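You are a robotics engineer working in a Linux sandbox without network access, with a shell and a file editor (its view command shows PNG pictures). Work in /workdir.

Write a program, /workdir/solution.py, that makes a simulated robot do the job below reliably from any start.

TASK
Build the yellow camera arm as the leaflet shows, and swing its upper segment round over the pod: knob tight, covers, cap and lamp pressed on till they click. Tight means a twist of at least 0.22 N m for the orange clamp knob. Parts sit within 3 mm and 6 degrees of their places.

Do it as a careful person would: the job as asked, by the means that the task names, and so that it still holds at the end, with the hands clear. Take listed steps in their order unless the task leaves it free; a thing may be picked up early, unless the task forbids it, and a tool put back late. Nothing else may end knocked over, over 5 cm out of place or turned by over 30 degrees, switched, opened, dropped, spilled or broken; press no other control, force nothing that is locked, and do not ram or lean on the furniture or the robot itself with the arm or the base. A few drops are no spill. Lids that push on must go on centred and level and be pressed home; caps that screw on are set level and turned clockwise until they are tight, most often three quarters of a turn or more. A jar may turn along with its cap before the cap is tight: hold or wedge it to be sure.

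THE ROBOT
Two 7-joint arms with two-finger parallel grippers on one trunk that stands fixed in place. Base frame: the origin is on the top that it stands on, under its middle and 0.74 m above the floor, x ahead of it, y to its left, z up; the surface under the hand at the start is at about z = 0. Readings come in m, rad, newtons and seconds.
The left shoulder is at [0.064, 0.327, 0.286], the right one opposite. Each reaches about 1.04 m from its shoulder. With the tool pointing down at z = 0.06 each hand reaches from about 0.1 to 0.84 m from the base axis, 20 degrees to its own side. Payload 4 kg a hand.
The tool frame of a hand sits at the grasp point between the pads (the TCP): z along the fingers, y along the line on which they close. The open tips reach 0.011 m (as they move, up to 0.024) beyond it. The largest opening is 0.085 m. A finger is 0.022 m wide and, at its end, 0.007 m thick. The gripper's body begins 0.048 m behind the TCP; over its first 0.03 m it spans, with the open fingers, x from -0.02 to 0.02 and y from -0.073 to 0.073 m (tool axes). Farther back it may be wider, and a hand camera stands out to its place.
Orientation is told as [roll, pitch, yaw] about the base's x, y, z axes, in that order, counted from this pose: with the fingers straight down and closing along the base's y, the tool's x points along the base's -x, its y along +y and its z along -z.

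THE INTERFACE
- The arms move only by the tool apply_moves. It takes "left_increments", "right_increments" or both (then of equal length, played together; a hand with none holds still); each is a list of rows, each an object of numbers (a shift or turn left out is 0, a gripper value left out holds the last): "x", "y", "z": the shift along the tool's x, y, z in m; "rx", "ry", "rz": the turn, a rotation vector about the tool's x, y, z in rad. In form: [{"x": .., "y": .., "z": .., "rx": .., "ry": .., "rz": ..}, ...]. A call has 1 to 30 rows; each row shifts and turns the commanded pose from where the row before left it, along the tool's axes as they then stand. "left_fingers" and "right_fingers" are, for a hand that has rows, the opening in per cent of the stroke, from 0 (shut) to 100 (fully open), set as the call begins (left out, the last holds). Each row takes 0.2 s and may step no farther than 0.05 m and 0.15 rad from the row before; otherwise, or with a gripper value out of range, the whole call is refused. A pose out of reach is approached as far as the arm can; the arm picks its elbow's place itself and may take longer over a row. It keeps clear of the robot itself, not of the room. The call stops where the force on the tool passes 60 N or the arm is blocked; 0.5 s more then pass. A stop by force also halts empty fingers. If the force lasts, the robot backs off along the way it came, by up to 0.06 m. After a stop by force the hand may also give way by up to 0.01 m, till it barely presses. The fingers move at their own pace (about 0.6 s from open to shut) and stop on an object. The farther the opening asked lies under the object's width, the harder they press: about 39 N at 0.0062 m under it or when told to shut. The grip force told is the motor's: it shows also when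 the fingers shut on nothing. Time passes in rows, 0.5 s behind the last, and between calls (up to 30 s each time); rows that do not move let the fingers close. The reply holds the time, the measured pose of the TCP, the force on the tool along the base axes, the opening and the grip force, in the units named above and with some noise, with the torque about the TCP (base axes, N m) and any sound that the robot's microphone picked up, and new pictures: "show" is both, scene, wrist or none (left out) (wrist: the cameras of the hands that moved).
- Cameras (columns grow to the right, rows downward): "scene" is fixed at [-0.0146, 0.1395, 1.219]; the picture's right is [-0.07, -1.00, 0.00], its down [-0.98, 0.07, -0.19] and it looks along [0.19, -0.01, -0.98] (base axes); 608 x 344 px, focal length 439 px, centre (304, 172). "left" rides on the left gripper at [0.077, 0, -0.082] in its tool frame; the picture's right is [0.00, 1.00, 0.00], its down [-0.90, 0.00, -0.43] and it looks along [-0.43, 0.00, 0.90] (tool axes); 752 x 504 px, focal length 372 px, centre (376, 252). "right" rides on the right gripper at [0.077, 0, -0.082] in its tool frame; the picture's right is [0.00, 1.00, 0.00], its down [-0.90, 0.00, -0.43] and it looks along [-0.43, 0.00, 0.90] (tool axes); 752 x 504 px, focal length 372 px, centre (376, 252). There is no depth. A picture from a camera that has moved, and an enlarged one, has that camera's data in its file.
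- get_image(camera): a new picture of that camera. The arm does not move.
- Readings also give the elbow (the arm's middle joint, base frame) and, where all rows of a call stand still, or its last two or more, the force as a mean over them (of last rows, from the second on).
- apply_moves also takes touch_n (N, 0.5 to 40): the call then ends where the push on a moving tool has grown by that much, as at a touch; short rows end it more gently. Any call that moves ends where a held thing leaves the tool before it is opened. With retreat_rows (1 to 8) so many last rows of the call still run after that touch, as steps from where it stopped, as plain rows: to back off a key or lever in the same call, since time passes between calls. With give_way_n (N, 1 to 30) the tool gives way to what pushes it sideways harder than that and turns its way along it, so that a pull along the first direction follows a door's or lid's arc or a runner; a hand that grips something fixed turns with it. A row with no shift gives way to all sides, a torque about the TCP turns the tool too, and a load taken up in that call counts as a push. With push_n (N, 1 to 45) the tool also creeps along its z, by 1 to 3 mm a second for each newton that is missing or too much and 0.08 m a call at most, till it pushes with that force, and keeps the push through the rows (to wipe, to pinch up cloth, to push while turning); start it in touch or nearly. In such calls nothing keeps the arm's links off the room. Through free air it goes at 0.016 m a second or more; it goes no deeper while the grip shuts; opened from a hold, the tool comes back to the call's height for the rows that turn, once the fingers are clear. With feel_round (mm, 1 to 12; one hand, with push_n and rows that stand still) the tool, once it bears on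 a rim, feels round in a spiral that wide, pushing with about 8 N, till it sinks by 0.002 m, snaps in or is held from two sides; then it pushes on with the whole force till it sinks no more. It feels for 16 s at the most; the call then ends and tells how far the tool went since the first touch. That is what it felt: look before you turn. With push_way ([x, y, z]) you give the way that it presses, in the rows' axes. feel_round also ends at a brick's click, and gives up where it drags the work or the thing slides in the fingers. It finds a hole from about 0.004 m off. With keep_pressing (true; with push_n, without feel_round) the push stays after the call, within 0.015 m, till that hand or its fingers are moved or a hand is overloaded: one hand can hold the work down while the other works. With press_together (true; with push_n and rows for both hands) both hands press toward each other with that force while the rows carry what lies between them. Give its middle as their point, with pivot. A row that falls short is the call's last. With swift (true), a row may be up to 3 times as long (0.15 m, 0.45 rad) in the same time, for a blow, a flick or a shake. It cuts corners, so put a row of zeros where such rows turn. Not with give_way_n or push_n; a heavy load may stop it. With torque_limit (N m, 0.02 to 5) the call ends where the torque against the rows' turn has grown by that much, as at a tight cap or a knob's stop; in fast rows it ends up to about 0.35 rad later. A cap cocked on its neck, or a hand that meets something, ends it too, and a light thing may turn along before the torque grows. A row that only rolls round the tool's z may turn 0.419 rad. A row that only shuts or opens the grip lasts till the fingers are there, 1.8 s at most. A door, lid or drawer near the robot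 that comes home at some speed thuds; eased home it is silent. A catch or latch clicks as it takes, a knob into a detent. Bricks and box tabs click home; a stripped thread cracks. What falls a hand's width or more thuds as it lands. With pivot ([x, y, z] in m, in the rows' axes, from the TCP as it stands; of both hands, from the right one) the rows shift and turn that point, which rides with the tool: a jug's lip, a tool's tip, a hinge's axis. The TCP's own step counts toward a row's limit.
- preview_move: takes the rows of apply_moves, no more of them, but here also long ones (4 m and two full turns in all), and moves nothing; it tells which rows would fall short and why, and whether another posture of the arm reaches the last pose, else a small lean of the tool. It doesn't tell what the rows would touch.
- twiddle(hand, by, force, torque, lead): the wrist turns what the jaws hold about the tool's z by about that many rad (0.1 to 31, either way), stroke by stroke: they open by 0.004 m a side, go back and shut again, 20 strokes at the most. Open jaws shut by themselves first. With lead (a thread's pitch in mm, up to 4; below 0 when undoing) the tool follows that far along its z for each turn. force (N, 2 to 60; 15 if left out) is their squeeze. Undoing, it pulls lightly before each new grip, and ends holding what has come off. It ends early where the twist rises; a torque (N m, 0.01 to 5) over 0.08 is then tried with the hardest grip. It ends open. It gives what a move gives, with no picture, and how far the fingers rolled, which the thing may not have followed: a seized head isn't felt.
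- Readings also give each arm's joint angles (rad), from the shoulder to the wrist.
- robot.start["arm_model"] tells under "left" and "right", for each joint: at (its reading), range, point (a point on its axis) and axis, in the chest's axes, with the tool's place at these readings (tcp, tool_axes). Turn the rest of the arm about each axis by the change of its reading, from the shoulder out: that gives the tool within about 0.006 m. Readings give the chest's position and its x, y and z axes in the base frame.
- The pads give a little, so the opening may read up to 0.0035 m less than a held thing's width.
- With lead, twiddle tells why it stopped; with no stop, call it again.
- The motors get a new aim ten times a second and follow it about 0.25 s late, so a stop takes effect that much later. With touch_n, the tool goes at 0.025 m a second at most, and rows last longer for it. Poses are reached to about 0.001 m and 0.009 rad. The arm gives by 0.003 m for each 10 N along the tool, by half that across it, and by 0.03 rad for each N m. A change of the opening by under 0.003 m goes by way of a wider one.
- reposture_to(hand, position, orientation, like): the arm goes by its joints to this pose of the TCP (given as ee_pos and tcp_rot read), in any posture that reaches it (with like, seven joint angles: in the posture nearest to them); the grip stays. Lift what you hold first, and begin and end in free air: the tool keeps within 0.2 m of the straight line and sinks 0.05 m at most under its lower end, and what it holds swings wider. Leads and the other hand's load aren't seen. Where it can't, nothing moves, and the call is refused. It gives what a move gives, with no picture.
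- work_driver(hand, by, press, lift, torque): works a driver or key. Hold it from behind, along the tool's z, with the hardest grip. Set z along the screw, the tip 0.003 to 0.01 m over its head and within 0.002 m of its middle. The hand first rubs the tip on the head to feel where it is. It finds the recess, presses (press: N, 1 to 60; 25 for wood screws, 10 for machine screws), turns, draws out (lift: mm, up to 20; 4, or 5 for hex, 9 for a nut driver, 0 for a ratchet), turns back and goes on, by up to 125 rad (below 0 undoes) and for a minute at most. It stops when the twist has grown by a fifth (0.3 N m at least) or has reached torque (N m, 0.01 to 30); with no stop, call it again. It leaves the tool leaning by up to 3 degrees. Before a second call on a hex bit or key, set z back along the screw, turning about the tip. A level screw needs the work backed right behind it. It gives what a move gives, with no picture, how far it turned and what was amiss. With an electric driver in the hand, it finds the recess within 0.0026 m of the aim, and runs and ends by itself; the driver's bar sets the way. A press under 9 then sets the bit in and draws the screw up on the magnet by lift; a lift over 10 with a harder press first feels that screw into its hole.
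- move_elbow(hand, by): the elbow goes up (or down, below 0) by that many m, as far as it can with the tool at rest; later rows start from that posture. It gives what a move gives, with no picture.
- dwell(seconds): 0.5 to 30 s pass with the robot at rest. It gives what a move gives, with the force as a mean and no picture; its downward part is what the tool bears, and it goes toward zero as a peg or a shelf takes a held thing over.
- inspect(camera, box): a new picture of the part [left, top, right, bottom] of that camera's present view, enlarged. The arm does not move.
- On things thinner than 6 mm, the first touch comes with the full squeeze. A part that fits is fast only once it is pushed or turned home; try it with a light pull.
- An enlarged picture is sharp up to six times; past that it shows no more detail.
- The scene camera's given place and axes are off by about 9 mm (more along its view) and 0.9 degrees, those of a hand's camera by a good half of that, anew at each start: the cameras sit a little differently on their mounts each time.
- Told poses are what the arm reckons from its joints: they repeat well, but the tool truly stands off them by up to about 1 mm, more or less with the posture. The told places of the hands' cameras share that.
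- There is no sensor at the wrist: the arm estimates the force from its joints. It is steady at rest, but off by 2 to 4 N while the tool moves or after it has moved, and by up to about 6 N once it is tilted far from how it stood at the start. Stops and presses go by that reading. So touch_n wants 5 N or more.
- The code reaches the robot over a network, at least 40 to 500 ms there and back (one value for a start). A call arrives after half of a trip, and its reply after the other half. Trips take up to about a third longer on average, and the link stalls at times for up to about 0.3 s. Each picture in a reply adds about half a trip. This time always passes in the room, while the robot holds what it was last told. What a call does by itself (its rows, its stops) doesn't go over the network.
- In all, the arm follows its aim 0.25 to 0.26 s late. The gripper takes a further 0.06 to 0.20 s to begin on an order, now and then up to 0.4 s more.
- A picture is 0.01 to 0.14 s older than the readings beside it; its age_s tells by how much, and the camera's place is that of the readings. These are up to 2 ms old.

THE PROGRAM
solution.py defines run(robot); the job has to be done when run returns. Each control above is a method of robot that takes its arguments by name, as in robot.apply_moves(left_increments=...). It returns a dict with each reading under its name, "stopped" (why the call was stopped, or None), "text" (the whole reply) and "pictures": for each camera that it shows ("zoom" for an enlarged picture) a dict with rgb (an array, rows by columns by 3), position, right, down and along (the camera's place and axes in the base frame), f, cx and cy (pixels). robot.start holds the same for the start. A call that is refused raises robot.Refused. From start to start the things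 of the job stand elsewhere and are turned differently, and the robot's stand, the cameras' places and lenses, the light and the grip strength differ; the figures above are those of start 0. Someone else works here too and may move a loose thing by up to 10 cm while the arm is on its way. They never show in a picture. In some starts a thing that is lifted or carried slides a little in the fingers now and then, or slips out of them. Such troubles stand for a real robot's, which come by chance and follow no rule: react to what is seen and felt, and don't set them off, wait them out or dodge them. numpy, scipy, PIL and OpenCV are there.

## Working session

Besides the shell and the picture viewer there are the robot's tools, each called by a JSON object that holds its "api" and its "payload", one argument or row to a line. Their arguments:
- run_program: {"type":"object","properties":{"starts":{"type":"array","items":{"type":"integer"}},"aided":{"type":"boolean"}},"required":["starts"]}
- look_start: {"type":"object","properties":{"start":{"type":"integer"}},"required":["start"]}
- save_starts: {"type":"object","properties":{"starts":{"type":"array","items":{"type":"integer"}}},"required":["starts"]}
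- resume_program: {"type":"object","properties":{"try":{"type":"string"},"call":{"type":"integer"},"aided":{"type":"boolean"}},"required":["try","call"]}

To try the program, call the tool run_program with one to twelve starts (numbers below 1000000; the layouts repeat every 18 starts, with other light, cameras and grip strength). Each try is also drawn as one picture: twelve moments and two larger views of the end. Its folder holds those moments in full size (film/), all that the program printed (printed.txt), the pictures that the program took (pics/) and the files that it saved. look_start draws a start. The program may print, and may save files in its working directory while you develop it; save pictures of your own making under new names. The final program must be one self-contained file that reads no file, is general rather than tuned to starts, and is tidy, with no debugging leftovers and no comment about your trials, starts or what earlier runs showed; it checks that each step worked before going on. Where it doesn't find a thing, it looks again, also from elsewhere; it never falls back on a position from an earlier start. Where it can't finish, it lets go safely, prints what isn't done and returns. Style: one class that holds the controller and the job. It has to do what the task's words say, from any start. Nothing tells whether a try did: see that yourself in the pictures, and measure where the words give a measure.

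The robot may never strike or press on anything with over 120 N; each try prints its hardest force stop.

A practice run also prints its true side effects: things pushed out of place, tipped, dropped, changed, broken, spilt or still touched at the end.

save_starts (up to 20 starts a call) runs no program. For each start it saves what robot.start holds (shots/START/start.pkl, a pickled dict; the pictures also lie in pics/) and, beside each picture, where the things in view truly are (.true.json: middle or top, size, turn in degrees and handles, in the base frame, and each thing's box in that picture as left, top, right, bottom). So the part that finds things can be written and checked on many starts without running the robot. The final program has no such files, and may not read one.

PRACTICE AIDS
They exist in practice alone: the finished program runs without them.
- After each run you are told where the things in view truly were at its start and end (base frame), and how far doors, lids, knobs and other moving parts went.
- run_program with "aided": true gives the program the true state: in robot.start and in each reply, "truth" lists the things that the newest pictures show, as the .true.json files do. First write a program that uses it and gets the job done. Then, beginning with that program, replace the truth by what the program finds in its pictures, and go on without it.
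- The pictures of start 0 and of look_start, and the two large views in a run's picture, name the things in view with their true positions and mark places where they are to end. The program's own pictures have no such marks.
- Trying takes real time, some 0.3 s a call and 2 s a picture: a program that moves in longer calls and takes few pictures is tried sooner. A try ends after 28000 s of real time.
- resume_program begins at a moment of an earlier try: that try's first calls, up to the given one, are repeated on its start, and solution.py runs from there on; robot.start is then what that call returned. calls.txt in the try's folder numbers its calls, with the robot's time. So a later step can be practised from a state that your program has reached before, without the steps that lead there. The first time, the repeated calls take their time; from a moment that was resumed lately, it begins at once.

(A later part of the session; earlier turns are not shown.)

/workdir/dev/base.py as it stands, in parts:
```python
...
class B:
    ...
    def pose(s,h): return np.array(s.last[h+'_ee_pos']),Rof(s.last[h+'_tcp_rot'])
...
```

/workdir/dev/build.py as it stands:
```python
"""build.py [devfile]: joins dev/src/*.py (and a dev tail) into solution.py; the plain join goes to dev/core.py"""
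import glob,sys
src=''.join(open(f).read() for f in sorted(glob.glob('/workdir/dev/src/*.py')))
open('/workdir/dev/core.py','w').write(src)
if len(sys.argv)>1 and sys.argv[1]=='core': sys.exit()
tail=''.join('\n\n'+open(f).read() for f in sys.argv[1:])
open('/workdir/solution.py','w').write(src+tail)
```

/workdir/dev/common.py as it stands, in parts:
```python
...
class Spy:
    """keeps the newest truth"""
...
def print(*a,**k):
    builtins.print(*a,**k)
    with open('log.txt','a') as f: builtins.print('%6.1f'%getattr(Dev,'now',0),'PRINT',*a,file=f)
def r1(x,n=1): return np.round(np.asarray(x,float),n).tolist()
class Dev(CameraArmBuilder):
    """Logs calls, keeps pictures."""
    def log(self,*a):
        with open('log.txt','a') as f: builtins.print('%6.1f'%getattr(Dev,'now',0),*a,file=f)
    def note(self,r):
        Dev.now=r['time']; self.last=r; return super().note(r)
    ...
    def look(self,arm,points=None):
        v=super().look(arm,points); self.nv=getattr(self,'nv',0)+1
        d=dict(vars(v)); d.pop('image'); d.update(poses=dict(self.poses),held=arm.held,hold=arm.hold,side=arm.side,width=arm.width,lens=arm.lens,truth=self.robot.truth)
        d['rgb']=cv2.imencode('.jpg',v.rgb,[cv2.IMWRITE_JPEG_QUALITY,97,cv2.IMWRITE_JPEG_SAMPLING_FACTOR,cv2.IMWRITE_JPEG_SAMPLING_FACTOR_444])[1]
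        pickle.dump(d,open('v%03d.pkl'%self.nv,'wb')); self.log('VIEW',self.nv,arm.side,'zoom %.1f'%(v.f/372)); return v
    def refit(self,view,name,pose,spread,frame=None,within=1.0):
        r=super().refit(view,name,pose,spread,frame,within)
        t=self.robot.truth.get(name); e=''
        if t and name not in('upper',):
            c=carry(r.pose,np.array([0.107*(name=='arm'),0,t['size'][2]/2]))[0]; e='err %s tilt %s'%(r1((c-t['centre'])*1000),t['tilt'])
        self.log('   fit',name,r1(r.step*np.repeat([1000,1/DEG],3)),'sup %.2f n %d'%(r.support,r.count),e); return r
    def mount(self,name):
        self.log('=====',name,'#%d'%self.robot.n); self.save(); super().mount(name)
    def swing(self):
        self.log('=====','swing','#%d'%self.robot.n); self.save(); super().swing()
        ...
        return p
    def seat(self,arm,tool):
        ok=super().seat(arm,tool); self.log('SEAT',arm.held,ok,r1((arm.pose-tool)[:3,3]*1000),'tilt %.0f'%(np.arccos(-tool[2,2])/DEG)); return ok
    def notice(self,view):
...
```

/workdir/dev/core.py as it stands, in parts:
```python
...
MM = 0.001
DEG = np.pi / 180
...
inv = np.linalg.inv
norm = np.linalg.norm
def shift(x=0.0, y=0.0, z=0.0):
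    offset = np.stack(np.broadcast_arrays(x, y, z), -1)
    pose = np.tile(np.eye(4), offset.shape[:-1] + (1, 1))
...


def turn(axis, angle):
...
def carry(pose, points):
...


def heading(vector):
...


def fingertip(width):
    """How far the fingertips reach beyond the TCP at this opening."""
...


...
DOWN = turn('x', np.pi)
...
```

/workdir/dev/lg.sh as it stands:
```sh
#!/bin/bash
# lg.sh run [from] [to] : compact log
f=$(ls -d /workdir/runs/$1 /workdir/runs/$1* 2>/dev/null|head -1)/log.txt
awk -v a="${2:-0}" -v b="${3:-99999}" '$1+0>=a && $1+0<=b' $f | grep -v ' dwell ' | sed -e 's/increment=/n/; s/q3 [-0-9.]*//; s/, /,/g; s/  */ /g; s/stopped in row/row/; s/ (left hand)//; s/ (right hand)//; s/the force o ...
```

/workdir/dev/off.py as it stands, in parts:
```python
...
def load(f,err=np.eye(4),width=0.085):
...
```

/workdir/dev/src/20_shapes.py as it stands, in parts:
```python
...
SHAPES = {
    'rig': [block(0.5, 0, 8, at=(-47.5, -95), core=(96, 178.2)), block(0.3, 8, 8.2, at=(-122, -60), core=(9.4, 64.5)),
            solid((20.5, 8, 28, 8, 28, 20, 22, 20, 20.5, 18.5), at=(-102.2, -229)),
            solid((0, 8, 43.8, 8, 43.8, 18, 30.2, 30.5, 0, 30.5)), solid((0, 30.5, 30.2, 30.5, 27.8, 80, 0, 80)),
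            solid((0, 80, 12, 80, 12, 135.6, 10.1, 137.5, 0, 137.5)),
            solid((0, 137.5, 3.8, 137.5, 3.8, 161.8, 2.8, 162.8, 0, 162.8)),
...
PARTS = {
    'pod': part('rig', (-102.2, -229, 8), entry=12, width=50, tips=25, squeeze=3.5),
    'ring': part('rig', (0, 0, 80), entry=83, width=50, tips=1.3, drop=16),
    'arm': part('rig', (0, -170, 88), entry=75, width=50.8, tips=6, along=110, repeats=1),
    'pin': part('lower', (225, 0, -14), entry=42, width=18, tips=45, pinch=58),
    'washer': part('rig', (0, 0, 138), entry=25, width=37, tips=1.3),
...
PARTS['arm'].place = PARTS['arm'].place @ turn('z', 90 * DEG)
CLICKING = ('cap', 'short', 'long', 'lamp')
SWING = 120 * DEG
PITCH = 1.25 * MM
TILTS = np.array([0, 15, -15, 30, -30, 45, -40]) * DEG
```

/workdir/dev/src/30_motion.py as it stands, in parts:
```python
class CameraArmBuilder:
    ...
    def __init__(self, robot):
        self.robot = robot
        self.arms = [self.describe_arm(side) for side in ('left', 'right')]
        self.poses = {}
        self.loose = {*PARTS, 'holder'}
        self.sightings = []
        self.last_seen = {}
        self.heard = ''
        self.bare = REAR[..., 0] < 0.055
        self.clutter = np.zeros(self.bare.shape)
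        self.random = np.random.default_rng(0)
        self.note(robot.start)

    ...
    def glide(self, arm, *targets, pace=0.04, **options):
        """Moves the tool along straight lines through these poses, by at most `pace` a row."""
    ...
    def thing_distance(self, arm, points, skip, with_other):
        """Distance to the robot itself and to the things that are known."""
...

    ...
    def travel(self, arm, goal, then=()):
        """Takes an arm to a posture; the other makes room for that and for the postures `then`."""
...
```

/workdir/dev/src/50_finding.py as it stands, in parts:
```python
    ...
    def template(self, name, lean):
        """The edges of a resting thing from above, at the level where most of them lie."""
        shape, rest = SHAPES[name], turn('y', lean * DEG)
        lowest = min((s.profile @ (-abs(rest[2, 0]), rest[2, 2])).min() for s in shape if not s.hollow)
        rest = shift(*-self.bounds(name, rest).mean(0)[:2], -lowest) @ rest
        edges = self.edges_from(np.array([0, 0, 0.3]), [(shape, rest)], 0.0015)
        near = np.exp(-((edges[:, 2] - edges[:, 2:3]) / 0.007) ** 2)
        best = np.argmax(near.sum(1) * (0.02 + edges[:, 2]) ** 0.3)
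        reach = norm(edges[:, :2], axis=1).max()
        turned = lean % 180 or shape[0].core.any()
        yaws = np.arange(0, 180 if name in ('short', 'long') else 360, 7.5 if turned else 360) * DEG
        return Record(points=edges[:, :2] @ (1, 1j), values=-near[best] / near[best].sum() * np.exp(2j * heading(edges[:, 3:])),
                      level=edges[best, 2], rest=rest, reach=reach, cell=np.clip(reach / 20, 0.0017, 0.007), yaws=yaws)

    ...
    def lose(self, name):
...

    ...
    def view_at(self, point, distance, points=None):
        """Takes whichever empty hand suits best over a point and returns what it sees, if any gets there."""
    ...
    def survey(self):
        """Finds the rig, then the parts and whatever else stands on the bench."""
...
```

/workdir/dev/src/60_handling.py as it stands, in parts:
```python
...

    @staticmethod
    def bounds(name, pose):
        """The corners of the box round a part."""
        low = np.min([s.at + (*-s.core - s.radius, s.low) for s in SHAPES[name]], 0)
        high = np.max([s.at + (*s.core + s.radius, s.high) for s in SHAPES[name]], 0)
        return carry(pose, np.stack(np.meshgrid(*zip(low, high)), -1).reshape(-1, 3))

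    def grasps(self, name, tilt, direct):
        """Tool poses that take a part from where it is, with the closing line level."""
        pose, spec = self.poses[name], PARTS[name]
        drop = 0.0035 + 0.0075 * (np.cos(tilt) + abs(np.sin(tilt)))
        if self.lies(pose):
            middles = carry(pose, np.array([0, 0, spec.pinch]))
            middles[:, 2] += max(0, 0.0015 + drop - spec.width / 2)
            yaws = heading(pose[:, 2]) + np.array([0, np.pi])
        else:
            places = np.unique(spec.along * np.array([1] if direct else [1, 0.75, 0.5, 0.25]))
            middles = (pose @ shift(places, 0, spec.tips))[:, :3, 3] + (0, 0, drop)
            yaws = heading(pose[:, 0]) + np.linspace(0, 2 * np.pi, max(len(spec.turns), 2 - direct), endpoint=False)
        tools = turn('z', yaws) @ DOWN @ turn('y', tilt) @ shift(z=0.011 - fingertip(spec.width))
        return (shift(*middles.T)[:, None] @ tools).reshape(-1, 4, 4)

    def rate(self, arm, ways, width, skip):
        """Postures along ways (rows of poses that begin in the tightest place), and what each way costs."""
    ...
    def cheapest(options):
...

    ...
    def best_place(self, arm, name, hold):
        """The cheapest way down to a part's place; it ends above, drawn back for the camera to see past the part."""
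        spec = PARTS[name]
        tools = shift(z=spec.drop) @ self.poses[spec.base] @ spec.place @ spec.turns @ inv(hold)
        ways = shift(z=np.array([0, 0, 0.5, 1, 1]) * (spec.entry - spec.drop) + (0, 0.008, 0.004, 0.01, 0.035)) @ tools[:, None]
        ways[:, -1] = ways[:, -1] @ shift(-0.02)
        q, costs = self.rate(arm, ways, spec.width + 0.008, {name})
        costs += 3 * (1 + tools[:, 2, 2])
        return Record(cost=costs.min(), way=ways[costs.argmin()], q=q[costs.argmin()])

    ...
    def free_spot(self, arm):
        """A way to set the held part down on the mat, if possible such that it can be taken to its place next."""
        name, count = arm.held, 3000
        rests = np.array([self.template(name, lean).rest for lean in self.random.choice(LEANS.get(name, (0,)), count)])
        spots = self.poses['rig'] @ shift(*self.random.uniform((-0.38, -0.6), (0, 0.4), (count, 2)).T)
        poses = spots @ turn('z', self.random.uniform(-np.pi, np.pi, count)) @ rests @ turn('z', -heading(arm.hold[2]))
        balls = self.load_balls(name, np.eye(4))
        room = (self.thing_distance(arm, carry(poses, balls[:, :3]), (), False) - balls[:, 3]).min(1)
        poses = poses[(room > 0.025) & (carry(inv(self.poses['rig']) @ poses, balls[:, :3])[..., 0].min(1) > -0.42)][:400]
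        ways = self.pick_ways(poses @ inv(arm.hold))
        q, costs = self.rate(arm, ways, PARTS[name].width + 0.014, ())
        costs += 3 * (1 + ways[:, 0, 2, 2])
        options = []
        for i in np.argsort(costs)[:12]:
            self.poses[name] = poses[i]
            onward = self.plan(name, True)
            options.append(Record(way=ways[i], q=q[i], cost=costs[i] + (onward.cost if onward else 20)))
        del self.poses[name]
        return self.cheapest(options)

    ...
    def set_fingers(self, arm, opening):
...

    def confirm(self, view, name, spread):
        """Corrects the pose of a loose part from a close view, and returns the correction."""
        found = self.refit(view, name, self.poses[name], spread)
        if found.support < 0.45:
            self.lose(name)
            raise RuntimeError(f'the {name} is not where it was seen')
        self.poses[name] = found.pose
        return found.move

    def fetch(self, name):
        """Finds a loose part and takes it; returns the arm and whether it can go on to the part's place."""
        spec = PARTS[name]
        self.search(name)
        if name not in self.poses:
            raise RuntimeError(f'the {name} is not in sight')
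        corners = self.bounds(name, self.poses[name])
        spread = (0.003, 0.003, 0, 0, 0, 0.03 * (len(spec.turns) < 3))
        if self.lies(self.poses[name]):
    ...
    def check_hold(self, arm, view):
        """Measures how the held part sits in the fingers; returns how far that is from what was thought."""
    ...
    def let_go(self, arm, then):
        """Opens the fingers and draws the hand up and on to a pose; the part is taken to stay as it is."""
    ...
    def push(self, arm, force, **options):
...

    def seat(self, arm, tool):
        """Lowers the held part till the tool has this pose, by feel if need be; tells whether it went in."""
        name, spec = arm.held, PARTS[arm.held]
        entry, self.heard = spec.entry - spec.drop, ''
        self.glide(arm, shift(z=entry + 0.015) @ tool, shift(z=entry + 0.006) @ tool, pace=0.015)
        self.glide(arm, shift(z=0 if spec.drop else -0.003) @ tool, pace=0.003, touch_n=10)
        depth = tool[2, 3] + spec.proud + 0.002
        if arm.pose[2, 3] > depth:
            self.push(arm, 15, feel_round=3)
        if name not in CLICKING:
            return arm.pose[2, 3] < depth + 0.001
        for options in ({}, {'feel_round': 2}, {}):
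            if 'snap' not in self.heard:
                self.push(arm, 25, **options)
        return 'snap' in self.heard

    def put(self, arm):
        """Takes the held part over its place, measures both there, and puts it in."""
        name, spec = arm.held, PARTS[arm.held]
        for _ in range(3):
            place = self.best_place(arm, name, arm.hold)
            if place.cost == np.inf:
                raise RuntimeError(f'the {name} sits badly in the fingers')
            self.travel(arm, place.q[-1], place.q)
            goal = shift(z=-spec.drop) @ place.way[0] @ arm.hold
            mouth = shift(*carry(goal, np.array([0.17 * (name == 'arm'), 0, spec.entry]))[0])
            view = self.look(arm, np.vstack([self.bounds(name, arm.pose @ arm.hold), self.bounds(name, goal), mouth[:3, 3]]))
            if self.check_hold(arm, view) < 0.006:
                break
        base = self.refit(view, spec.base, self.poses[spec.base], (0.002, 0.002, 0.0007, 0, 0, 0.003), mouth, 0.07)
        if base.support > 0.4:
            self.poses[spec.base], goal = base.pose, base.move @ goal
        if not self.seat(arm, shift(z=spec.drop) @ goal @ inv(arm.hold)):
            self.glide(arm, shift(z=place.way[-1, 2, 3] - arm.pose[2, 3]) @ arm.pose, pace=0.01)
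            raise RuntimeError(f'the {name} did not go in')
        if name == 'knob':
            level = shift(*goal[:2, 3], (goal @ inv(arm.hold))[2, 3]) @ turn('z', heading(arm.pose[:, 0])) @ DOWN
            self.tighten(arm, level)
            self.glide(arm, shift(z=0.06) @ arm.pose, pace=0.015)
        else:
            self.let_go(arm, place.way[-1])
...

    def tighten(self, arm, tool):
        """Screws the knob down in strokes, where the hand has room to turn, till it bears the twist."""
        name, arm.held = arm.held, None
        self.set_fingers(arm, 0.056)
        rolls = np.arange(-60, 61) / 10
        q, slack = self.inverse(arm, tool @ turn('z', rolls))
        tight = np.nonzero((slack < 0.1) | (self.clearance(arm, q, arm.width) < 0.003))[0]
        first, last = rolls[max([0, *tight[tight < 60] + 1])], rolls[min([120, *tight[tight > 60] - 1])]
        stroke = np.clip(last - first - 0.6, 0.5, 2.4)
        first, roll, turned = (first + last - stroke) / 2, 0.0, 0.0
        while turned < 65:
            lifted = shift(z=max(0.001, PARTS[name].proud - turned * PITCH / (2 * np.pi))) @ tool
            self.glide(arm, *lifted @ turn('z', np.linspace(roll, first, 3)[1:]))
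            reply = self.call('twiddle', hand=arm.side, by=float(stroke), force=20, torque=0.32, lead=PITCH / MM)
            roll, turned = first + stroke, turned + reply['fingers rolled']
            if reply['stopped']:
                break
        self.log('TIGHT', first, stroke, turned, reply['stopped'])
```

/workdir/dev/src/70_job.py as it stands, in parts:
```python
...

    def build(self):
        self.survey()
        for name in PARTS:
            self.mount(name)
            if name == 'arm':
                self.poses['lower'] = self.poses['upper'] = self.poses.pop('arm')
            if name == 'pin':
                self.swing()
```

View /workdir/dev/t.png

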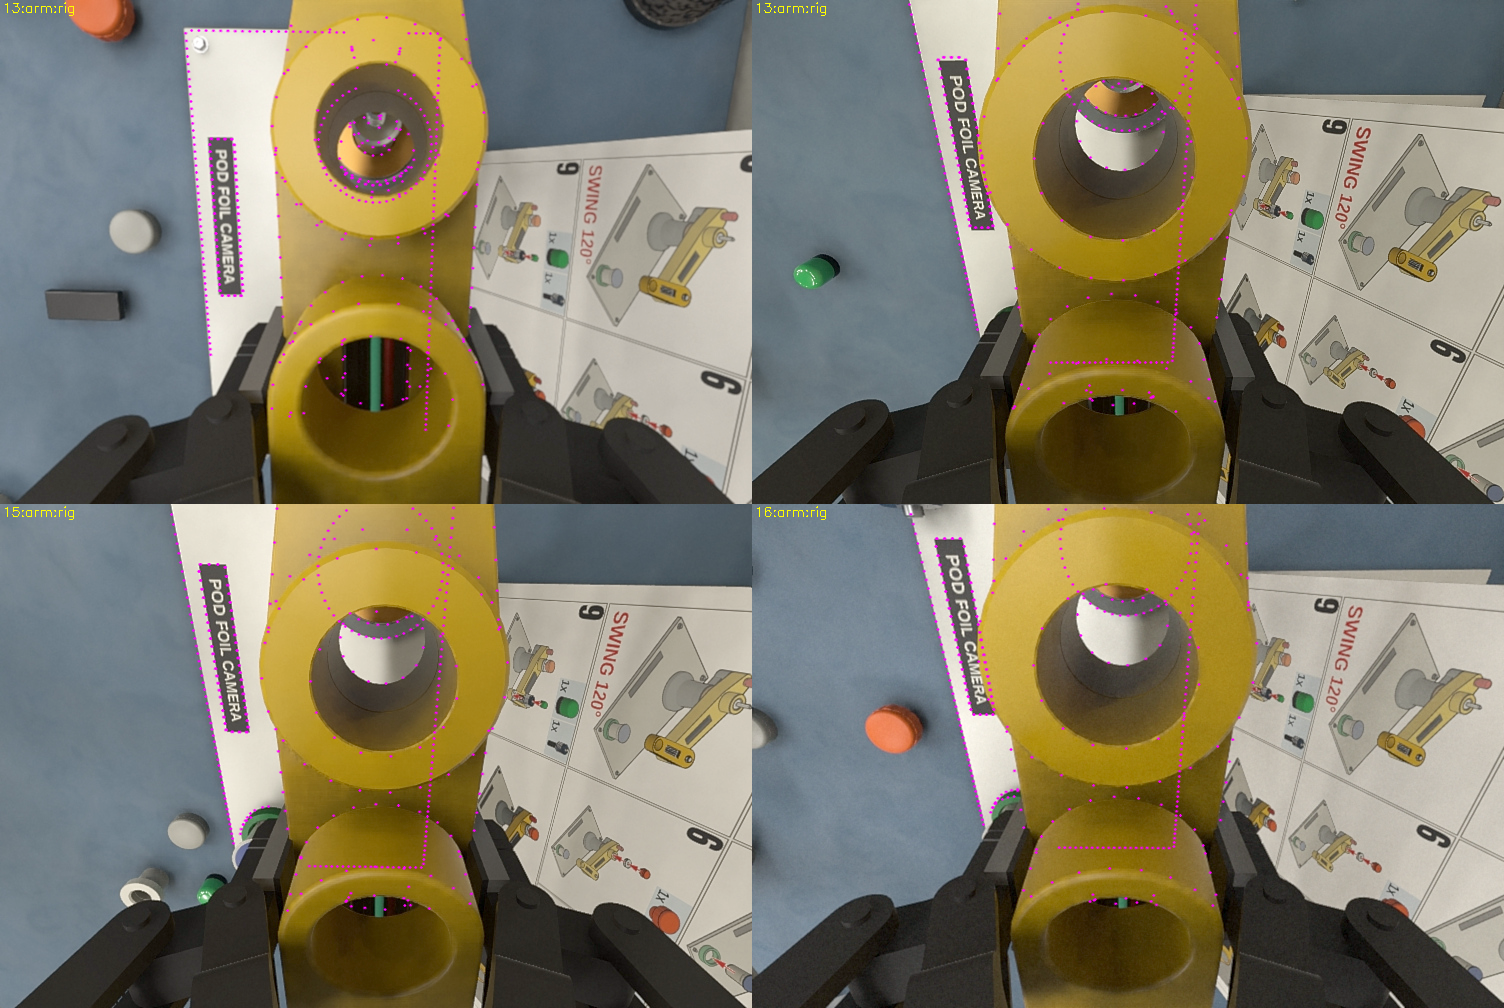

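```bash
cd /workdir/dev; python3 - <<'EOF'
import re
p='src/60_handling.py'; s=open(p).read()

# hover beside the post for the arm
s=s.replace("""        ways[:, -1] = ways[:, -1] @ shift(-0.02)
""","""        aside = -0.08 * self.poses['rig'][:3, 0] if name == 'arm' else -0.02 * tools[:, :3, 0]
        ways[:, -1, :3, 3] += aside
""")

s=s.replace("""        room = (self.thing_distance(arm, carry(poses, balls[:, :3]), (), False) - balls[:, 3]).min(1)
        poses = poses[(room > 0.025) & (carry(inv(self.poses['rig']) @ poses, balls[:, :3])[..., 0].min(1) > -0.42)][:400]
""","""        centres = carry(poses, balls[:, :3])
        room = (self.thing_distance(arm, centres, (), False) - balls[:, 3]).min(1)
        depths = carry(inv(self.poses['rig']), centres)[..., 0]
        poses = poses[(room > 0.025) & (depths.min(1) > -0.42) & ((depths + balls[:, 3]).max(1) < 0.02)][:400]
""")

a=s.index("    def confirm("); b=s.index("    def fetch(")
s=s[:a]+'''    def confirm(self, view, name, spread):
        """Corrects the pose of a loose part from a close view, and returns the correction."""
        found = self.refit(view, name, self.poses[name], spread)
        if found.support < 0.45:
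            self.lose(name)
            raise RuntimeError(f'the {name} is not where it was seen')
        sunk = max(0, -self.lowest(name, found.pose))
        sight = view.pose[:3, 3] - self.bounds(name, found.pose).mean(0)
        move = shift(*sight * sunk / sight[2]) @ found.move
        self.poses[name] = move @ self.poses[name]
        return move

'''+s[b:]

s=s.replace('''    def grasps(self''','''    @staticmethod
    def lowest(name, pose):
        """The height of a round or upright part's lowest point."""
        return pose[2, 3] + min((s.profile @ (-norm(pose[2, :2]), pose[2, 2])).min() for s in SHAPES[name] if not s.hollow)

    def grasps(self''')

a=s.index("    def seat("); b=s.index("    def tighten(")
s=s[:a]+'''    def seat(self, arm, tool):
        """Lowers the held part till the tool has this pose, by feel if need be; returns the height that is left.

        Each new touch starts from where the last one left the hand, so the part slides down a chamfer. The
        yellow arm is held far from its bore and would bind on the post, unless its elbow end is kept up.
        """
        name, spec = arm.held, PARTS[arm.held]
        entry, aim = spec.entry - spec.drop, tool
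        for first in (True, False, False, False):
            bore = aim @ arm.hold @ shift(BORE)
            aim = bore @ turn('y', 1.1 * DEG * (name == 'arm')) @ inv(bore) @ aim
            if first:
                self.glide(arm, shift(z=entry + 0.015) @ aim, shift(z=entry + 0.006) @ aim, pace=0.015)
            level = shift(z=arm.pose[2, 3] - aim[2, 3]) @ aim
            self.glide(arm, level, shift(z=0 if spec.drop else -0.003) @ aim, pace=0.003, touch_n=10)
            gap = (arm.pose @ inv(tool) @ bore)[2, 3] - bore[2, 3] if name == 'arm' else arm.pose[2, 3] - tool[2, 3]
            if gap < spec.proud + 0.002:
                return gap
            aim = shift(z=-gap) @ arm.pose
        if name != 'arm':
            self.push(arm, 15, feel_round=3)
            gap = arm.pose[2, 3] - tool[2, 3]
        return gap

    def click_home(self, arm):
        """Pushes harder and harder till the click is heard."""
        for force in (13, 17, 22, 28, 35):
            if 'snap' not in self.heard:
                self.push(arm, force)
        return 'snap' in self.heard

    def press(self, name, goal):
        """Presses a part that stands proud of its place home with the fingertips; returns the hand."""
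        spec, top = PARTS[name], PRESS_SPOTS[name]
        tilts, yaws = (grid.ravel() for grid in np.meshgrid(TILTS[:3], np.arange(0, 360, 30) * DEG))
        tools = goal @ shift(top[0], 0, top[1] + 0.011 * abs(np.sin(tilts))) @ turn('z', yaws) @ DOWN @ turn('y', tilts) @ shift(z=-fingertip(top[2]))
        ways = shift(z=np.array([0.003, 0.012, spec.entry + 0.01, spec.entry + 0.04])) @ tools[:, None]
        options = []
        for arm in self.arms:
            q, costs = self.rate(arm, ways, top[2], {name, 'lower', 'upper'})
            costs += 5 * abs(tilts)
            options.append(Record(arm=arm, cost=costs.min(), way=ways[costs.argmin()], q=q[costs.argmin()]))
        plan = self.cheapest(options)
        if plan is None:
            raise RuntimeError(f'no hand can press on the {name}')
        arm = plan.arm
        self.travel(arm, plan.q[-1], plan.q)
        self.set_fingers(arm, top[2])
        self.glide(arm, shift(z=self.poses[name][2, 3] - goal[2, 3]) @ plan.way[1], pace=0.01)
        self.glide(arm, shift(z=-0.006) @ plan.way[0], pace=0.003, touch_n=10)
        if name in CLICKING:
            self.click_home(arm)
        for force in (20, 35):
            if arm.pose[2, 3] > plan.way[0][2, 3] - 0.001:
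                self.push(arm, force)
        self.glide(arm, plan.way[-1], pace=0.015)
        self.set_fingers(arm, spec.width + 0.01)
        return arm

    def put(self, arm):
        """Takes the held part over its place, measures both there, and puts it in."""
        name, spec = arm.held, PARTS[arm.held]
        for _ in range(3):
            place = self.best_place(arm, name, arm.hold)
            if place.cost == np.inf:
                raise RuntimeError(f'the {name} sits badly in the fingers')
            self.travel(arm, place.q[-1], place.q)
            goal = shift(z=-spec.drop) @ place.way[0] @ arm.hold
            mouth = shift(*carry(goal, np.array([BORE * (name == 'arm'), 0, spec.entry]))[0])
            view = self.look(arm, np.vstack([self.bounds(name, arm.pose @ arm.hold), self.bounds(name, goal), mouth[:3, 3]]))
            if self.check_hold(arm, view) < 0.006:
                break
        base = self.refit(view, spec.base, self.poses[spec.base], (0.002, 0.002, 0.0007, 0, 0, 0.003), mouth, 0.09)
        if base.support > 0.4:
            self.poses[spec.base], goal = base.pose, base.move @ goal
        self.heard = ''
        gap = self.seat(arm, shift(z=spec.drop) @ goal @ inv(arm.hold))
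        if gap > (0.04 if name == 'arm' else spec.proud + 0.003):
            self.glide(arm, shift(z=place.way[-1, 2, 3] - arm.pose[2, 3]) @ arm.pose, pace=0.01)
            raise RuntimeError(f'the {name} did not go in')
        home = self.click_home(arm) if name in CLICKING else gap < spec.proud + 0.003
        if name == 'knob':
            level = shift(*goal[:2, 3], (goal @ inv(arm.hold))[2, 3]) @ turn('z', heading(arm.pose[:, 0])) @ DOWN
            self.tighten(arm, level)
            self.glide(arm, shift(z=0.06) @ arm.pose, pace=0.015)
        else:
            self.let_go(arm, place.way[-1])
        if not home:
            arm = self.press(name, goal)
        self.check_place(arm, name, goal)

    def check_place(self, arm, name, goal):
        """Makes sure that a part that was let go sits in its place, looking from elsewhere if in doubt."""
        spec, corners = PARTS[name], self.bounds(name, goal)
        self.poses[name] = goal
        turned = 0.01 * (len(spec.turns) < 3)
        for distance in (0, 0.17, 0.24):
            view = self.view_at(corners.mean(0), distance, corners) if distance else self.look(arm, corners)
            found = view and self.refit(view, name, goal, (0.001, 0.001, 0.003, 0, 0, turned))
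            if found and found.support > 0.42 and abs(found.step[2]) < 0.004:
                self.poses[name] = shift(z=-found.step[2]) @ found.pose
                return
        near = view and self.refit(view, name, shift(z=spec.entry / 2) @ goal, (0.004, 0.004, spec.entry / 3, 0, 0, 3 * turned))
        self.lose(name)
        if near and near.support > 0.5:
            self.poses[name] = near.pose
            self.sightings.append(Record(name=name, pose=near.pose, middle=self.bounds(name, near.pose).mean(0), score=1))
        raise RuntimeError(f'the {name} does not show in its place')

'''+s[b:]
open(p,'w').write(s)

p='src/50_finding.py'; s=open(p).read()
s=s.replace("""        lowest = min((s.profile @ (-abs(rest[2, 0]), rest[2, 2])).min() for s in shape if not s.hollow)
        rest = shift(*-self.bounds(name, rest).mean(0)[:2], -lowest) @ rest""","""        rest = shift(*-self.bounds(name, rest).mean(0)[:2], -self.lowest(name, rest)) @ rest""")
open(p,'w').write(s)

p='src/20_shapes.py'; s=open(p).read()
s=s.replace("""SWING = 120 * DEG
""","""# Where fingertips press on a part: along it, its height there, and their opening.
PRESS_SPOTS = {name: MM * np.array(spot) for name, spot in dict(
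    arm=(172, 49.6, 22), cap=(0, 14.4, 6), short=(0, 12.3, 3), long=(0, 12.3, 3), lamp=(0, 25.9, 3)).items()}
BORE = 170 * MM
SWING = 120 * DEG
""")
open(p,'w').write(s)

p='src/70_job.py'; s=open(p).read()
a=s.index("    def build(")
s=s[:a]+'''    def build(self):
        if 'rig' not in self.poses:
            self.survey()
        while self.to_do:
            if self.to_do[0] == 'swing':
                self.swing()
            else:
                self.mount(self.to_do[0])
            if self.to_do.pop(0) == 'arm':
                self.poses['lower'] = self.poses['upper'] = self.poses.pop('arm')
'''
open(p,'w').write(s)
p='src/20_shapes.py'; s=open(p).read()
s=s.replace("""CLICKING = (""","""STEPS = (*list(PARTS)[:4], 'swing', *list(PARTS)[4:])
CLICKING = (""")
open(p,'w').write(s)
p='src/30_motion.py'; s=open(p).read()
s=s.replace("""        self.poses = {}
""","""        self.to_do = list(STEPS)
        self.poses = {}
""",1)
open(p,'w').write(s)

p='common.py'; s=open(p).read()
s=s.replace("""ok=super().seat(arm,tool); self.log('SEAT',arm.held,ok,""","""ok=super().seat(arm,tool); self.log('SEAT',arm.held,r1(ok*1000),""")
s+='''
def resumed(robot,runs,steps=1):
    """runs: list of (run, call); picks the one whose time matches"""
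    import glob
    for run,call in runs:
        d=pickle.load(open('/workdir/runs/%s/state%d.pkl'%(run,call),'rb'))
        if all(abs(a.q-robot.start[a.side+'_joint angles']).max()<0.02 for a in d['arms']): break
    else: raise SystemExit('no state')
    b=Dev.__new__(Dev); b.__dict__.update(d); b.robot=Spy(robot); b.robot.n=call; b.note(robot.start)
    if 'to_do' not in d:
        nm=[l.split()[2] for l in open('/workdir/runs/%s/log.txt'%run) if '=====' in l and l.split()[3]=='#%d'%call][0]
        b.to_do=list(STEPS[STEPS.index(nm):])
    b.to_do=b.to_do[:steps]
    return b
'''
open(p,'w').write(s)
EOF
cat > t_r.py <<'EOF'
def run(robot):
    PARTS['arm'].squeeze=0.05
    b=resumed(robot,[('015_start1',51),('015_start0',197)],2)
    try: b.build()
    except Exception as e:
        print('FAILED',repr(e)); b.log(traceback.format_exc())
EOF
python3 build.py common.py t_r.py; grep ===== ../runs/015_start{9,15}/log.txt
```

```text
../runs/015_start9/log.txt:  39.5 ===== pod #15
../runs/015_start9/log.txt:  67.3 ===== ring #33
../runs/015_start9/log.txt: 122.4 ===== arm #66
../runs/015_start9/log.txt:    self.log('=====',name,'#%d'%self.robot.n); self.save(); super().mount(name)
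../runs/015_start15/log.txt:  37.6 ===== pod #15
../runs/015_start15/log.txt:  60.6 ===== ring #32
../runs/015_start15/log.txt:  85.8 ===== arm #50
../runs/015_start15/log.txt:    self.log('=====',name,'#%d'%self.robot.n); self.save(); super().mount(name)
```

{"api": "resume_program", "payload": {
  "try": "015_start1",
  "call": 51,
  "aided": true
}}

```text
start 1: the program crashed; ended at 98 s after 0 calls; force stops 0; side effects: none; picture: runs/016_start1/film.png
truly, at the start (base frame, m): bronze thrust ring middle [0.168, 0.237, 0.004], turned 122.0 degrees; yellow jointed arm middle [0.171, -0.126, 0.025], turned 67.0 degrees; red locating pin middle [0.585, 0.338, 0.007], turned -4.0 degrees; test pod middle [0.461, -0.202, 0.022], turned 131.0 degrees; thick washer middle [0.33, 0.484, 0.004], turned -96.0 degrees; nylon sleeve middle [0.475, -0.058, 0.015], turned -101.0 degrees; round camera middle [0.226, 0.467, 0.044], turned 69.0 degrees; orange clamp knob middle [0.319, 0.568, 0.014], turned 146.0 degrees; long cable cover middle [0.523, 0.646, 0.007], turned -105.0 degrees; short cable cover middle [0.305, -0.13, 0.007], turned -85.0 degrees; grey elbow cap middle [0.404, -0.117, 0.008], turned -117.0 degrees; camera arm upper segment middle [0.195, -0.068, 0.049], turned to 0.0 degrees (shut 0.0, open 120.0); leaflet middle [0.625, 0.042, 0.133], turned -90.0 degrees; parts holder middle [0.455, 0.48, 0.013], turned -90.0 degrees; pen pot middle [0.675, 0.4, 0.049], turned -90.0 degrees
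truly, at the end (base frame, m): bronze thrust ring middle [0.45, 0.27, 0.084], turned 76.0 degrees; yellow jointed arm middle [0.171, -0.126, 0.025], turned 67.0 degrees; red locating pin middle [0.585, 0.338, 0.007], turned -4.0 degrees; test pod middle [0.348, 0.042, 0.03], turned 161.0 degrees; thick washer middle [0.33, 0.484, 0.004], turned -96.0 degrees; nylon sleeve middle [0.475, -0.058, 0.015], turned -101.0 degrees; round camera middle [0.226, 0.467, 0.044], turned 69.0 degrees; orange clamp knob middle [0.319, 0.568, 0.014], turned 146.0 degrees; long cable cover middle [0.523, 0.646, 0.007], turned -105.0 degrees; grey elbow cap middle [0.404, -0.117, 0.008], turned -117.0 degrees; leaflet middle [0.625, 0.042, 0.133], turned -90.0 degrees; parts holder middle [0.455, 0.48, 0.013], turned -90.0 degrees; pen pot middle [0.675, 0.4, 0.049], turned -90.0 degrees; insulating tape middle [0.65, 0.53, 0.01], turned -90.0 degrees; camera arm upper segment middle [0.195, -0.068, 0.049], turned to 0.0 degrees (shut 0.0, open 120.0)
truly, parts that move: camera arm upper segment turns from 0 (shut) to 120 (open) degrees: 0 at the start, 0 to 0 on the way, 0 at the end
Traceback (most recent call last):
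  File "solution.py", line 1418, in run
    b=resumed(robot,[('015_start1',51),('015_start0',197)],2)
  File "solution.py", line 1410, in resumed
    nm=[l.split()[2] for l in open('/workdir/runs/%s/log.txt'%run) if '=====' in l and l.split()[3]=='#%d'%call][0]
                                                                                       ~~~~~~~~~^^^
IndexError: list index out of range
```

```bash
cd /workdir/dev; sed -i "s/if '=====' in l and l.split()\[3\]=='#%d'%call/if ' ===== ' in l and l.split()[3]=='#%d'%call/" common.py; python3 build.py common.py t_r.py
```

```text
(no output)
```

{"api": "resume_program", "payload": {
  "try": "015_start1",
  "call": 51,
  "aided": true
}}

```text
start 1: the program ran to its end; ended at 324 s after 117 calls; force stops 0; side effects: none; picture: runs/017_start1/film.png
truly, at the start (base frame, m): bronze thrust ring middle [0.168, 0.237, 0.004], turned 122.0 degrees; yellow jointed arm middle [0.171, -0.126, 0.025], turned 67.0 degrees; red locating pin middle [0.585, 0.338, 0.007], turned -4.0 degrees; test pod middle [0.461, -0.202, 0.022], turned 131.0 degrees; thick washer middle [0.33, 0.484, 0.004], turned -96.0 degrees; nylon sleeve middle [0.475, -0.058, 0.015], turned -101.0 degrees; round camera middle [0.226, 0.467, 0.044], turned 69.0 degrees; orange clamp knob middle [0.319, 0.568, 0.014], turned 146.0 degrees; long cable cover middle [0.523, 0.646, 0.007], turned -105.0 degrees; short cable cover middle [0.305, -0.13, 0.007], turned -85.0 degrees; grey elbow cap middle [0.404, -0.117, 0.008], turned -117.0 degrees; camera arm upper segment middle [0.195, -0.068, 0.049], turned to 0.0 degrees (shut 0.0, open 120.0); leaflet middle [0.625, 0.042, 0.133], turned -90.0 degrees; parts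 holder middle [0.455, 0.48, 0.013], turned -90.0 degrees; pen pot middle [0.675, 0.4, 0.049], turned -90.0 degrees
truly, at the end (base frame, m): bronze thrust ring middle [0.45, 0.27, 0.084], turned 76.0 degrees; yellow jointed arm middle [0.449, 0.207, 0.113], turned -91.0 degrees; red locating pin middle [0.451, 0.325, 0.107], turned -89.0 degrees; test pod middle [0.348, 0.042, 0.03], turned 161.0 degrees; thick washer middle [0.33, 0.484, 0.004], turned -96.0 degrees; nylon sleeve middle [0.475, -0.058, 0.015], turned -101.0 degrees; round camera middle [0.226, 0.467, 0.044], turned 69.0 degrees; orange clamp knob middle [0.319, 0.568, 0.014], turned 146.0 degrees; long cable cover middle [0.523, 0.646, 0.007], turned -105.0 degrees; short cable cover middle [0.305, -0.13, 0.007], turned -85.0 degrees; grey elbow cap middle [0.404, -0.117, 0.008], turned -117.0 degrees; camera arm upper segment middle [0.441, 0.143, 0.136], turned to 9.6 degrees (shut 0.0, open 120.0); parts holder middle [0.455, 0.48, 0.013], turned -90.0 degrees; pen pot middle [0.675, 0.4, 0.049], turned -90.0 degrees; leaflet middle [0.625, 0.042, 0.133], turned -90.0 degrees; insulating tape middle [0.65, 0.53, 0.01], turned -90.0 degrees
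truly, parts that move: camera arm upper segment turns from 0 (shut) to 120 (open) degrees: 0 at the start, 0 to 9.7 on the way, 9.6 at the end
the pin slipped out of the fingers; trying again
the left arm was held up on its way; trying again
the pin slipped out of the fingers; trying again
no free way for the left arm; trying again
no free way for the left arm; trying again
no free way for the left arm; trying again
```

```bash
cd /workdir; W=200 dev/lg.sh 017_start1 | grep -v -E 'repos|VIEW|SEEN' | head -60
```

```text
 97.9 ===== arm #51
 97.9 PLAN arm True ('left',1.2,0.0)
 99.3 #52 apply l n1 fingers=76.24 p [-0.4,595.9,386.7] w65.2 g0 F [-1.6,-0.9,-0.8] 
 103.5 #53 apply r n16 p [318.3,-249.1,384.8] w60.1 g0 F [0.0,0.2,0.3] 
 113.9 #56 apply l n3 p [170.5,-127.9,101.6] w65.2 g0 F [-0.6,-2.2,0.1] 
 115.1 fit arm [1.0,0.1,0.0,0.0,0.0,-0.1] sup 0.69 n 331 err [-0.3,0.1,0.0] tilt 0
 116.6 #59 apply l n2 p [169.6,-128.8,46.6] w65.2 g0 F [0.0,-3.0,0.8] 
 118.2 #60 apply l n4 touch_n=8.0 p [169.3,-129.1,27.4] w65.2 g0 F [0.2,-1.6,-0.8] 
 120.0 #61 apply l n1 fingers=0.94 p [169.1,-129.1,27.7] w49.3 g22 F [0.1,-1.1,-1.0] 
 121.5 #62 apply l n4 p [169.6,-128.9,87.9] w49.3 g22 F [-0.8,-0.7,-5.8] 
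 122.9 #63 apply r n3 p [332.8,-329.1,386.3] w60.1 g0 F [1.4,0.0,-0.5] 
 124.1 #64 apply l n2 p [170.4,-128.8,137.3] w49.3 g22 F [-0.3,0.6,-5.6] 
 133.6 fit arm [0.6,0.0,-1.2,-0.1,-0.1,-0.0] sup 0.53 n 419 err [0.4,-0.5,1.0] tilt 0
 133.6 fit arm [0.4,0.1,-2.2,0.0,-0.4,0.0] sup 0.60 n 414 err [0.6,-0.6,2.0] tilt 0
 133.6 fit arm [0.0,-0.1,0.0,0.1,0.0,0.1] sup 0.62 n 410 err [0.5,-0.6,2.0] tilt 0
 133.6 fit rig [0.1,-1.6,-0.0,0.0,0.0,0.0] sup 0.68 n 242 
 136.5 #68 apply l n7 p [449.9,210.0,195.8] w49.3 g22 F [-1.3,-1.6,-3.4] 
 143.1 #69 apply l n29 touch_n=10.0 p [449.8,209.6,115.2] w49.0 g22 F [-0.7,1.9,1.2] 
 143.1 SEAT arm -0.1 [-0.2,0.3,1.0] tilt 0
 144.6 #70 apply l n1 fingers=71.53 p [449.9,209.6,115.4] w60.8 g0 F [-0.1,-2.2,-0.8] 
 147.3 #71 apply l n10 p [368.2,210.5,223.7] w60.8 g0 F [0.2,-2.6,-0.1] 
 148.5 fit arm [-0.2,1.1,0.9,0.0,0.0,-0.5] sup 0.49 n 556 err [0.8,-1.0,1.6] tilt 1
 148.5 ===== pin #73
 152.5 #74 apply l n14 p [560.2,343.4,198.8] w60.8 g0 F [0.0,-0.4,-0.6] 
 153.6 #75 apply l n2 p [560.3,343.0,150.7] w60.8 g0 F [-1.6,-1.6,0.0] 
 154.9 #76 apply l n1 fingers=100.0 p [559.8,342.9,150.6] w85.3 g0 F [-0.9,-1.2,-1.4] 
 156.2 fit pin [0.0,-2.7,-0.7,0.0,0.4,-0.7] sup 0.67 n 191 err [1.0,-1.2,0.7] tilt 84
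 156.2 PLAN pin True None
 156.2 PLAN pin False ('left',0.8,15.0)
 158.5 #79 apply l n1 fingers=37.65 p [559.7,342.9,150.8] w32.4 g0 F [-0.6,-1.6,-1.1] 
 165.4 fit pin [-0.5,0.1,0.1,0.0,-0.1,0.1] sup 0.81 n 231 err [0.7,-1.5,0.7] tilt 84
 167.0 #83 apply l n2 p [596.7,349.7,48.2] w32.4 g0 F [0.7,-1.2,0.6] 
 168.5 #84 apply l n4 touch_n=8.0 p [598.8,354.4,27.5] w32.4 g0 F [0.1,-0.3,-0.4] 
 169.6 #85 apply l n1 fingers=11.76 p [598.6,354.5,28.5] w17.6 g16 F [0.8,-0.2,0.1] 
 170.9 #86 apply l n3 p [598.1,354.2,88.1] w17.6 g16 F [0.5,2.2,-0.5] 
 172.2 fit pin [-0.1,0.1,-0.6,0.0,0.0,0.2] sup 0.66 n 186 err [0.6,-1.5,1.1] tilt 84
 177.5 #90 apply l n3 p [543.9,353.2,194.9] w17.6 g16 F [-1.7,-0.3,0.4] 
 182.1 #91 apply l n19 p [326.9,-255.9,136.2] w9.4 g0 F [1.8,-0.2,0.9] 
 182.1 PRINT the pin slipped out of the fingers; trying again
 183.0 #92 apply l n11 p [327.2,-255.1,136.1] w9.4 g0 F [2.0,-1.2,1.9] STOP row 1: the held thing left the tool; the commanded pose is now the measured one
 183.0 PRINT the left arm was held up on its way; trying again
 185.9 #93 apply l n11 p [338.9,-185.1,311.3] w9.4 g0 F [-2.2,-2.2,-1.4] 
 187.4 #94 apply l n1 fingers=100.0 p [339.2,-185.1,310.8] w85.3 g0 F [-1.7,-1.8,-1.4] 
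 193.0 #97 apply r n5 p [230.1,-542.9,385.9] w60.1 g0 F [-0.5,-0.1,0.9] 
 197.4 fit pin [1.2,1.5,1.9,0.0,0.3,-2.2] sup 0.63 n 191 err [0.3,-0.9,1.4] tilt 84
 197.4 PLAN pin True ('right',2.8,40.0)
 199.2 #101 apply r n1 fingers=37.65 p [230.6,-542.6,385.8] w32.0 g0 F [-0.8,-0.1,1.5] 
 202.2 #102 apply l n11 p [157.3,76.3,385.5] w85.3 g0 F [-2.1,-1.8,-1.3] 
 205.3 #103 apply r n12 p [261.1,-253.7,84.0] w32.0 g0 F [1.6,-0.1,3.8] 
 206.5 fit pin [0.2,1.5,-1.2,0.0,-0.0,-0.1] sup 0.55 n 192 err [-0.0,0.6,0.2] tilt 84
 208.1 #106 apply r n2 p [227.6,-262.7,41.7] w32.0 g0 F [1.3,-1.5,3.4] 
 209.6 #107 apply r n4 touch_n=8.0 p [216.3,-268.0,27.2] w32.0 g0 F [1.2,-0.2,2.7] 
 210.9 #108 apply r n1 fingers=11.76 p [216.5,-267.9,27.3] w17.6 g14 F [1.3,-0.2,2.4] 
 212.3 #109 apply r n3 p [215.9,-267.8,87.1] w10.8 g0 F [0.2,-1.1,1.4] 
 212.3 PRINT the pin slipped out of the fingers; trying again
 213.4 #110 apply l n3 p [151.5,73.4,385.0] w85.3 g0 F [-1.8,-2.0,-0.6] STOP row 2: the held thing left the tool; the commanded pose is now the measured one
 218.1 #111 apply r n20 p [219.2,-212.4,311.3] w10.1 g0 F [1.0,-0.3,1.5] 
 219.6 #112 apply r n1 fingers=100.0 p [219.3,-212.3,311.1] w85.0 g0 F [1.0,-0.3,1.5] 
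 224.8 #115 apply r n5 p [326.0,-224.1,137.4] w85.0 g0 F [1.2,-0.3,1.8] 
 226.0 fit pin [-0.5,-0.1,0.9,0.0,0.3,1.2] sup 0.51 n 195 err [0.1,0.3,0.9] tilt 84
```

```bash
cd /workdir; W=200 dev/lg.sh 017_start1 226 | grep -v -E 'VIEW|SEEN' | head -60
```

```text
 226.0 fit pin [-0.5,-0.1,0.9,0.0,0.3,1.2] sup 0.51 n 195 err [0.1,0.3,0.9] tilt 84
 226.0 PLAN pin True ('left',2.9,40.0)
 228.2 #118 apply l n1 fingers=37.65 p [151.8,73.6,385.0] w32.4 g0 F [0.9,-2.2,-0.8] 
 232.1 #119 repos r p [321.6,-485.8,258.4] w85.0 g0 F [0.4,1.7,0.5] 
 235.8 #120 repos r p [81.2,-601.2,385.7] w85.0 g0 F [0.2,0.7,0.4] 
 235.8 PRINT no free way for the left arm; trying again
 239.4 #121 apply l n11 p [287.3,-214.0,139.7] w32.4 g0 F [-2.1,-2.9,-0.1] 
 241.0 #122 apply l n1 fingers=100.0 p [286.3,-213.5,140.2] w85.0 g0 F [-1.7,-3.1,-1.7] 
 242.2 fit pin [-0.7,1.2,-0.1,0.0,0.4,0.9] sup 0.69 n 191 err [0.3,-1.0,0.8] tilt 84
 242.2 PLAN pin True ('left',3.1,45.0)
 244.2 #125 apply l n1 fingers=37.65 p [286.3,-213.5,140.0] w32.0 g0 F [-1.7,-2.5,-1.4] 
 245.2 #126 apply r n1 p [80.1,-601.8,385.8] w85.0 g0 F [-0.1,0.9,0.1] 
 254.6 #127 repos l p [210.1,-242.8,78.9] w32.0 g0 F [-0.4,-1.5,0.4] 
 255.8 fit pin [1.0,-0.3,-1.0,0.0,-0.3,-0.9] sup 0.60 n 216 err [-0.6,-0.4,-0.2] tilt 84
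 257.4 #130 apply l n2 p [245.9,-254.3,40.2] w32.0 g0 F [-3.0,-1.3,0.8] 
 258.9 #131 apply l n4 touch_n=8.0 p [259.2,-260.6,26.0] w32.0 g0 F [-1.7,-2.4,-0.1] 
 260.0 #132 apply l n1 fingers=11.76 p [259.1,-260.5,26.1] w17.6 g14 F [-2.2,-1.9,0.8] 
 261.5 #133 apply l n4 p [258.3,-259.9,85.9] w17.6 g14 F [0.6,-1.4,-3.3] 
 261.5 PRINT no free way for the left arm; trying again
 261.5 PRINT no free way for the left arm; trying again
 263.6 fit pin [0.6,-0.1,-0.2,0.2,-0.9,-0.1] sup 0.57 n 160 err [-0.8,-0.3,0.3] tilt 84
 266.3 #136 apply r n3 p [-0.7,-595.1,386.0] w85.0 g0 F [0.6,-0.2,0.0] 
 267.8 #137 apply l n3 p [373.5,-224.4,86.1] w17.6 g14 F [-0.7,-1.7,-1.6] 
 269.1 #138 apply l n3 p [372.2,-225.2,41.4] w17.6 g14 F [0.1,-2.6,-0.5] 
 271.1 #139 apply l n6 touch_n=6.0 p [373.4,-224.7,25.7] w17.6 g14 F [-1.4,-0.6,4.6] 
 272.2 #140 apply l n1 fingers=32.94 p [373.6,-224.9,24.7] w27.7 g0 F [1.5,-1.0,1.1] 
 273.9 #141 apply l n5 p [372.9,-224.2,85.3] w27.7 g0 F [-0.6,-2.4,-1.2] 
 276.1 #142 apply l n7 p [336.2,-202.1,311.4] w27.7 g0 F [-1.4,-3.4,-0.8] 
 277.4 #143 apply l n1 fingers=100.0 p [336.3,-202.3,310.6] w85.3 g0 F [0.5,-2.7,0.3] 
 284.1 #146 repos l p [372.1,-188.0,138.8] w85.3 g0 F [0.0,-1.7,0.6] 
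 285.3 fit pin [-0.7,0.2,0.2,0.0,-1.2,-1.4] sup 0.56 n 193 err [0.3,-1.2,0.2] tilt 84
 285.3 PLAN pin True ('left',2.8,45.0)
 287.3 #149 apply l n1 fingers=37.65 p [372.0,-188.1,138.9] w31.7 g0 F [-0.2,-1.6,0.8] 
 288.3 #150 apply r n1 p [-0.1,-595.3,386.5] w85.0 g0 F [-0.1,0.0,-0.6] 
 294.8 #151 repos l p [321.4,-218.8,80.2] w31.7 g0 F [-1.1,-1.1,1.1] 
 296.0 fit pin [0.6,-0.3,-1.4,0.0,-1.2,-0.6] sup 0.61 n 214 err [-0.3,-0.8,-1.0] tilt 84
 297.5 #154 apply l n2 p [358.0,-225.4,40.7] w31.7 g0 F [0.1,-2.2,-0.2] 
 299.0 #155 apply l n4 touch_n=8.0 p [373.3,-227.3,29.3] w31.7 g0 F [-0.7,-1.9,1.1] 
 300.3 #156 apply l n1 fingers=11.76 p [373.0,-227.2,29.1] w17.3 g17 F [0.8,-2.9,1.3] 
 301.9 #157 apply l n4 p [373.1,-227.0,88.8] w17.3 g17 F [-0.2,-2.7,0.3] 
 303.7 #158 apply l n5 p [374.0,-226.3,280.4] w17.3 g17 F [0.3,-2.4,0.4] 
 309.6 #159 apply l n26 p [415.4,351.5,284.2] w17.3 g17 F [-1.2,-2.0,-1.6] 
 310.8 #160 apply l n2 p [450.4,323.6,232.4] w17.3 g17 F [-3.2,-3.5,-1.7] 
 312.0 fit pin [0.1,-0.2,0.6,0.1,2.1,-0.1] sup 0.86 n 121 err [1.0,0.7,0.8] tilt 2
 312.0 fit lower [1.9,-0.0,-0.2,0.0,0.0,-0.1] sup 0.70 n 426 
 314.0 #163 apply l n4 p [460.2,338.7,191.0] w17.3 g16 F [-2.2,-3.1,0.7] 
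 318.3 #164 apply l n18 touch_n=10.0 p [460.8,339.2,144.3] w17.3 g17 F [-4.4,0.7,6.5] 
 318.3 SEAT pin 0.6 [0.2,1.2,0.6] tilt 40
 320.3 #165 apply l n1 fingers=32.94 p [460.7,339.1,145.0] w28.1 g0 F [-2.9,-3.0,-2.1] 
 322.4 #166 apply l n7 p [450.2,322.6,228.5] w28.1 g0 F [-1.9,-2.6,-1.7] 
 323.7 fit pin [0.3,-0.0,0.9,0.0,0.0,0.0] sup 0.64 n 136 err [0.9,-1.2,0.4] tilt 1
```

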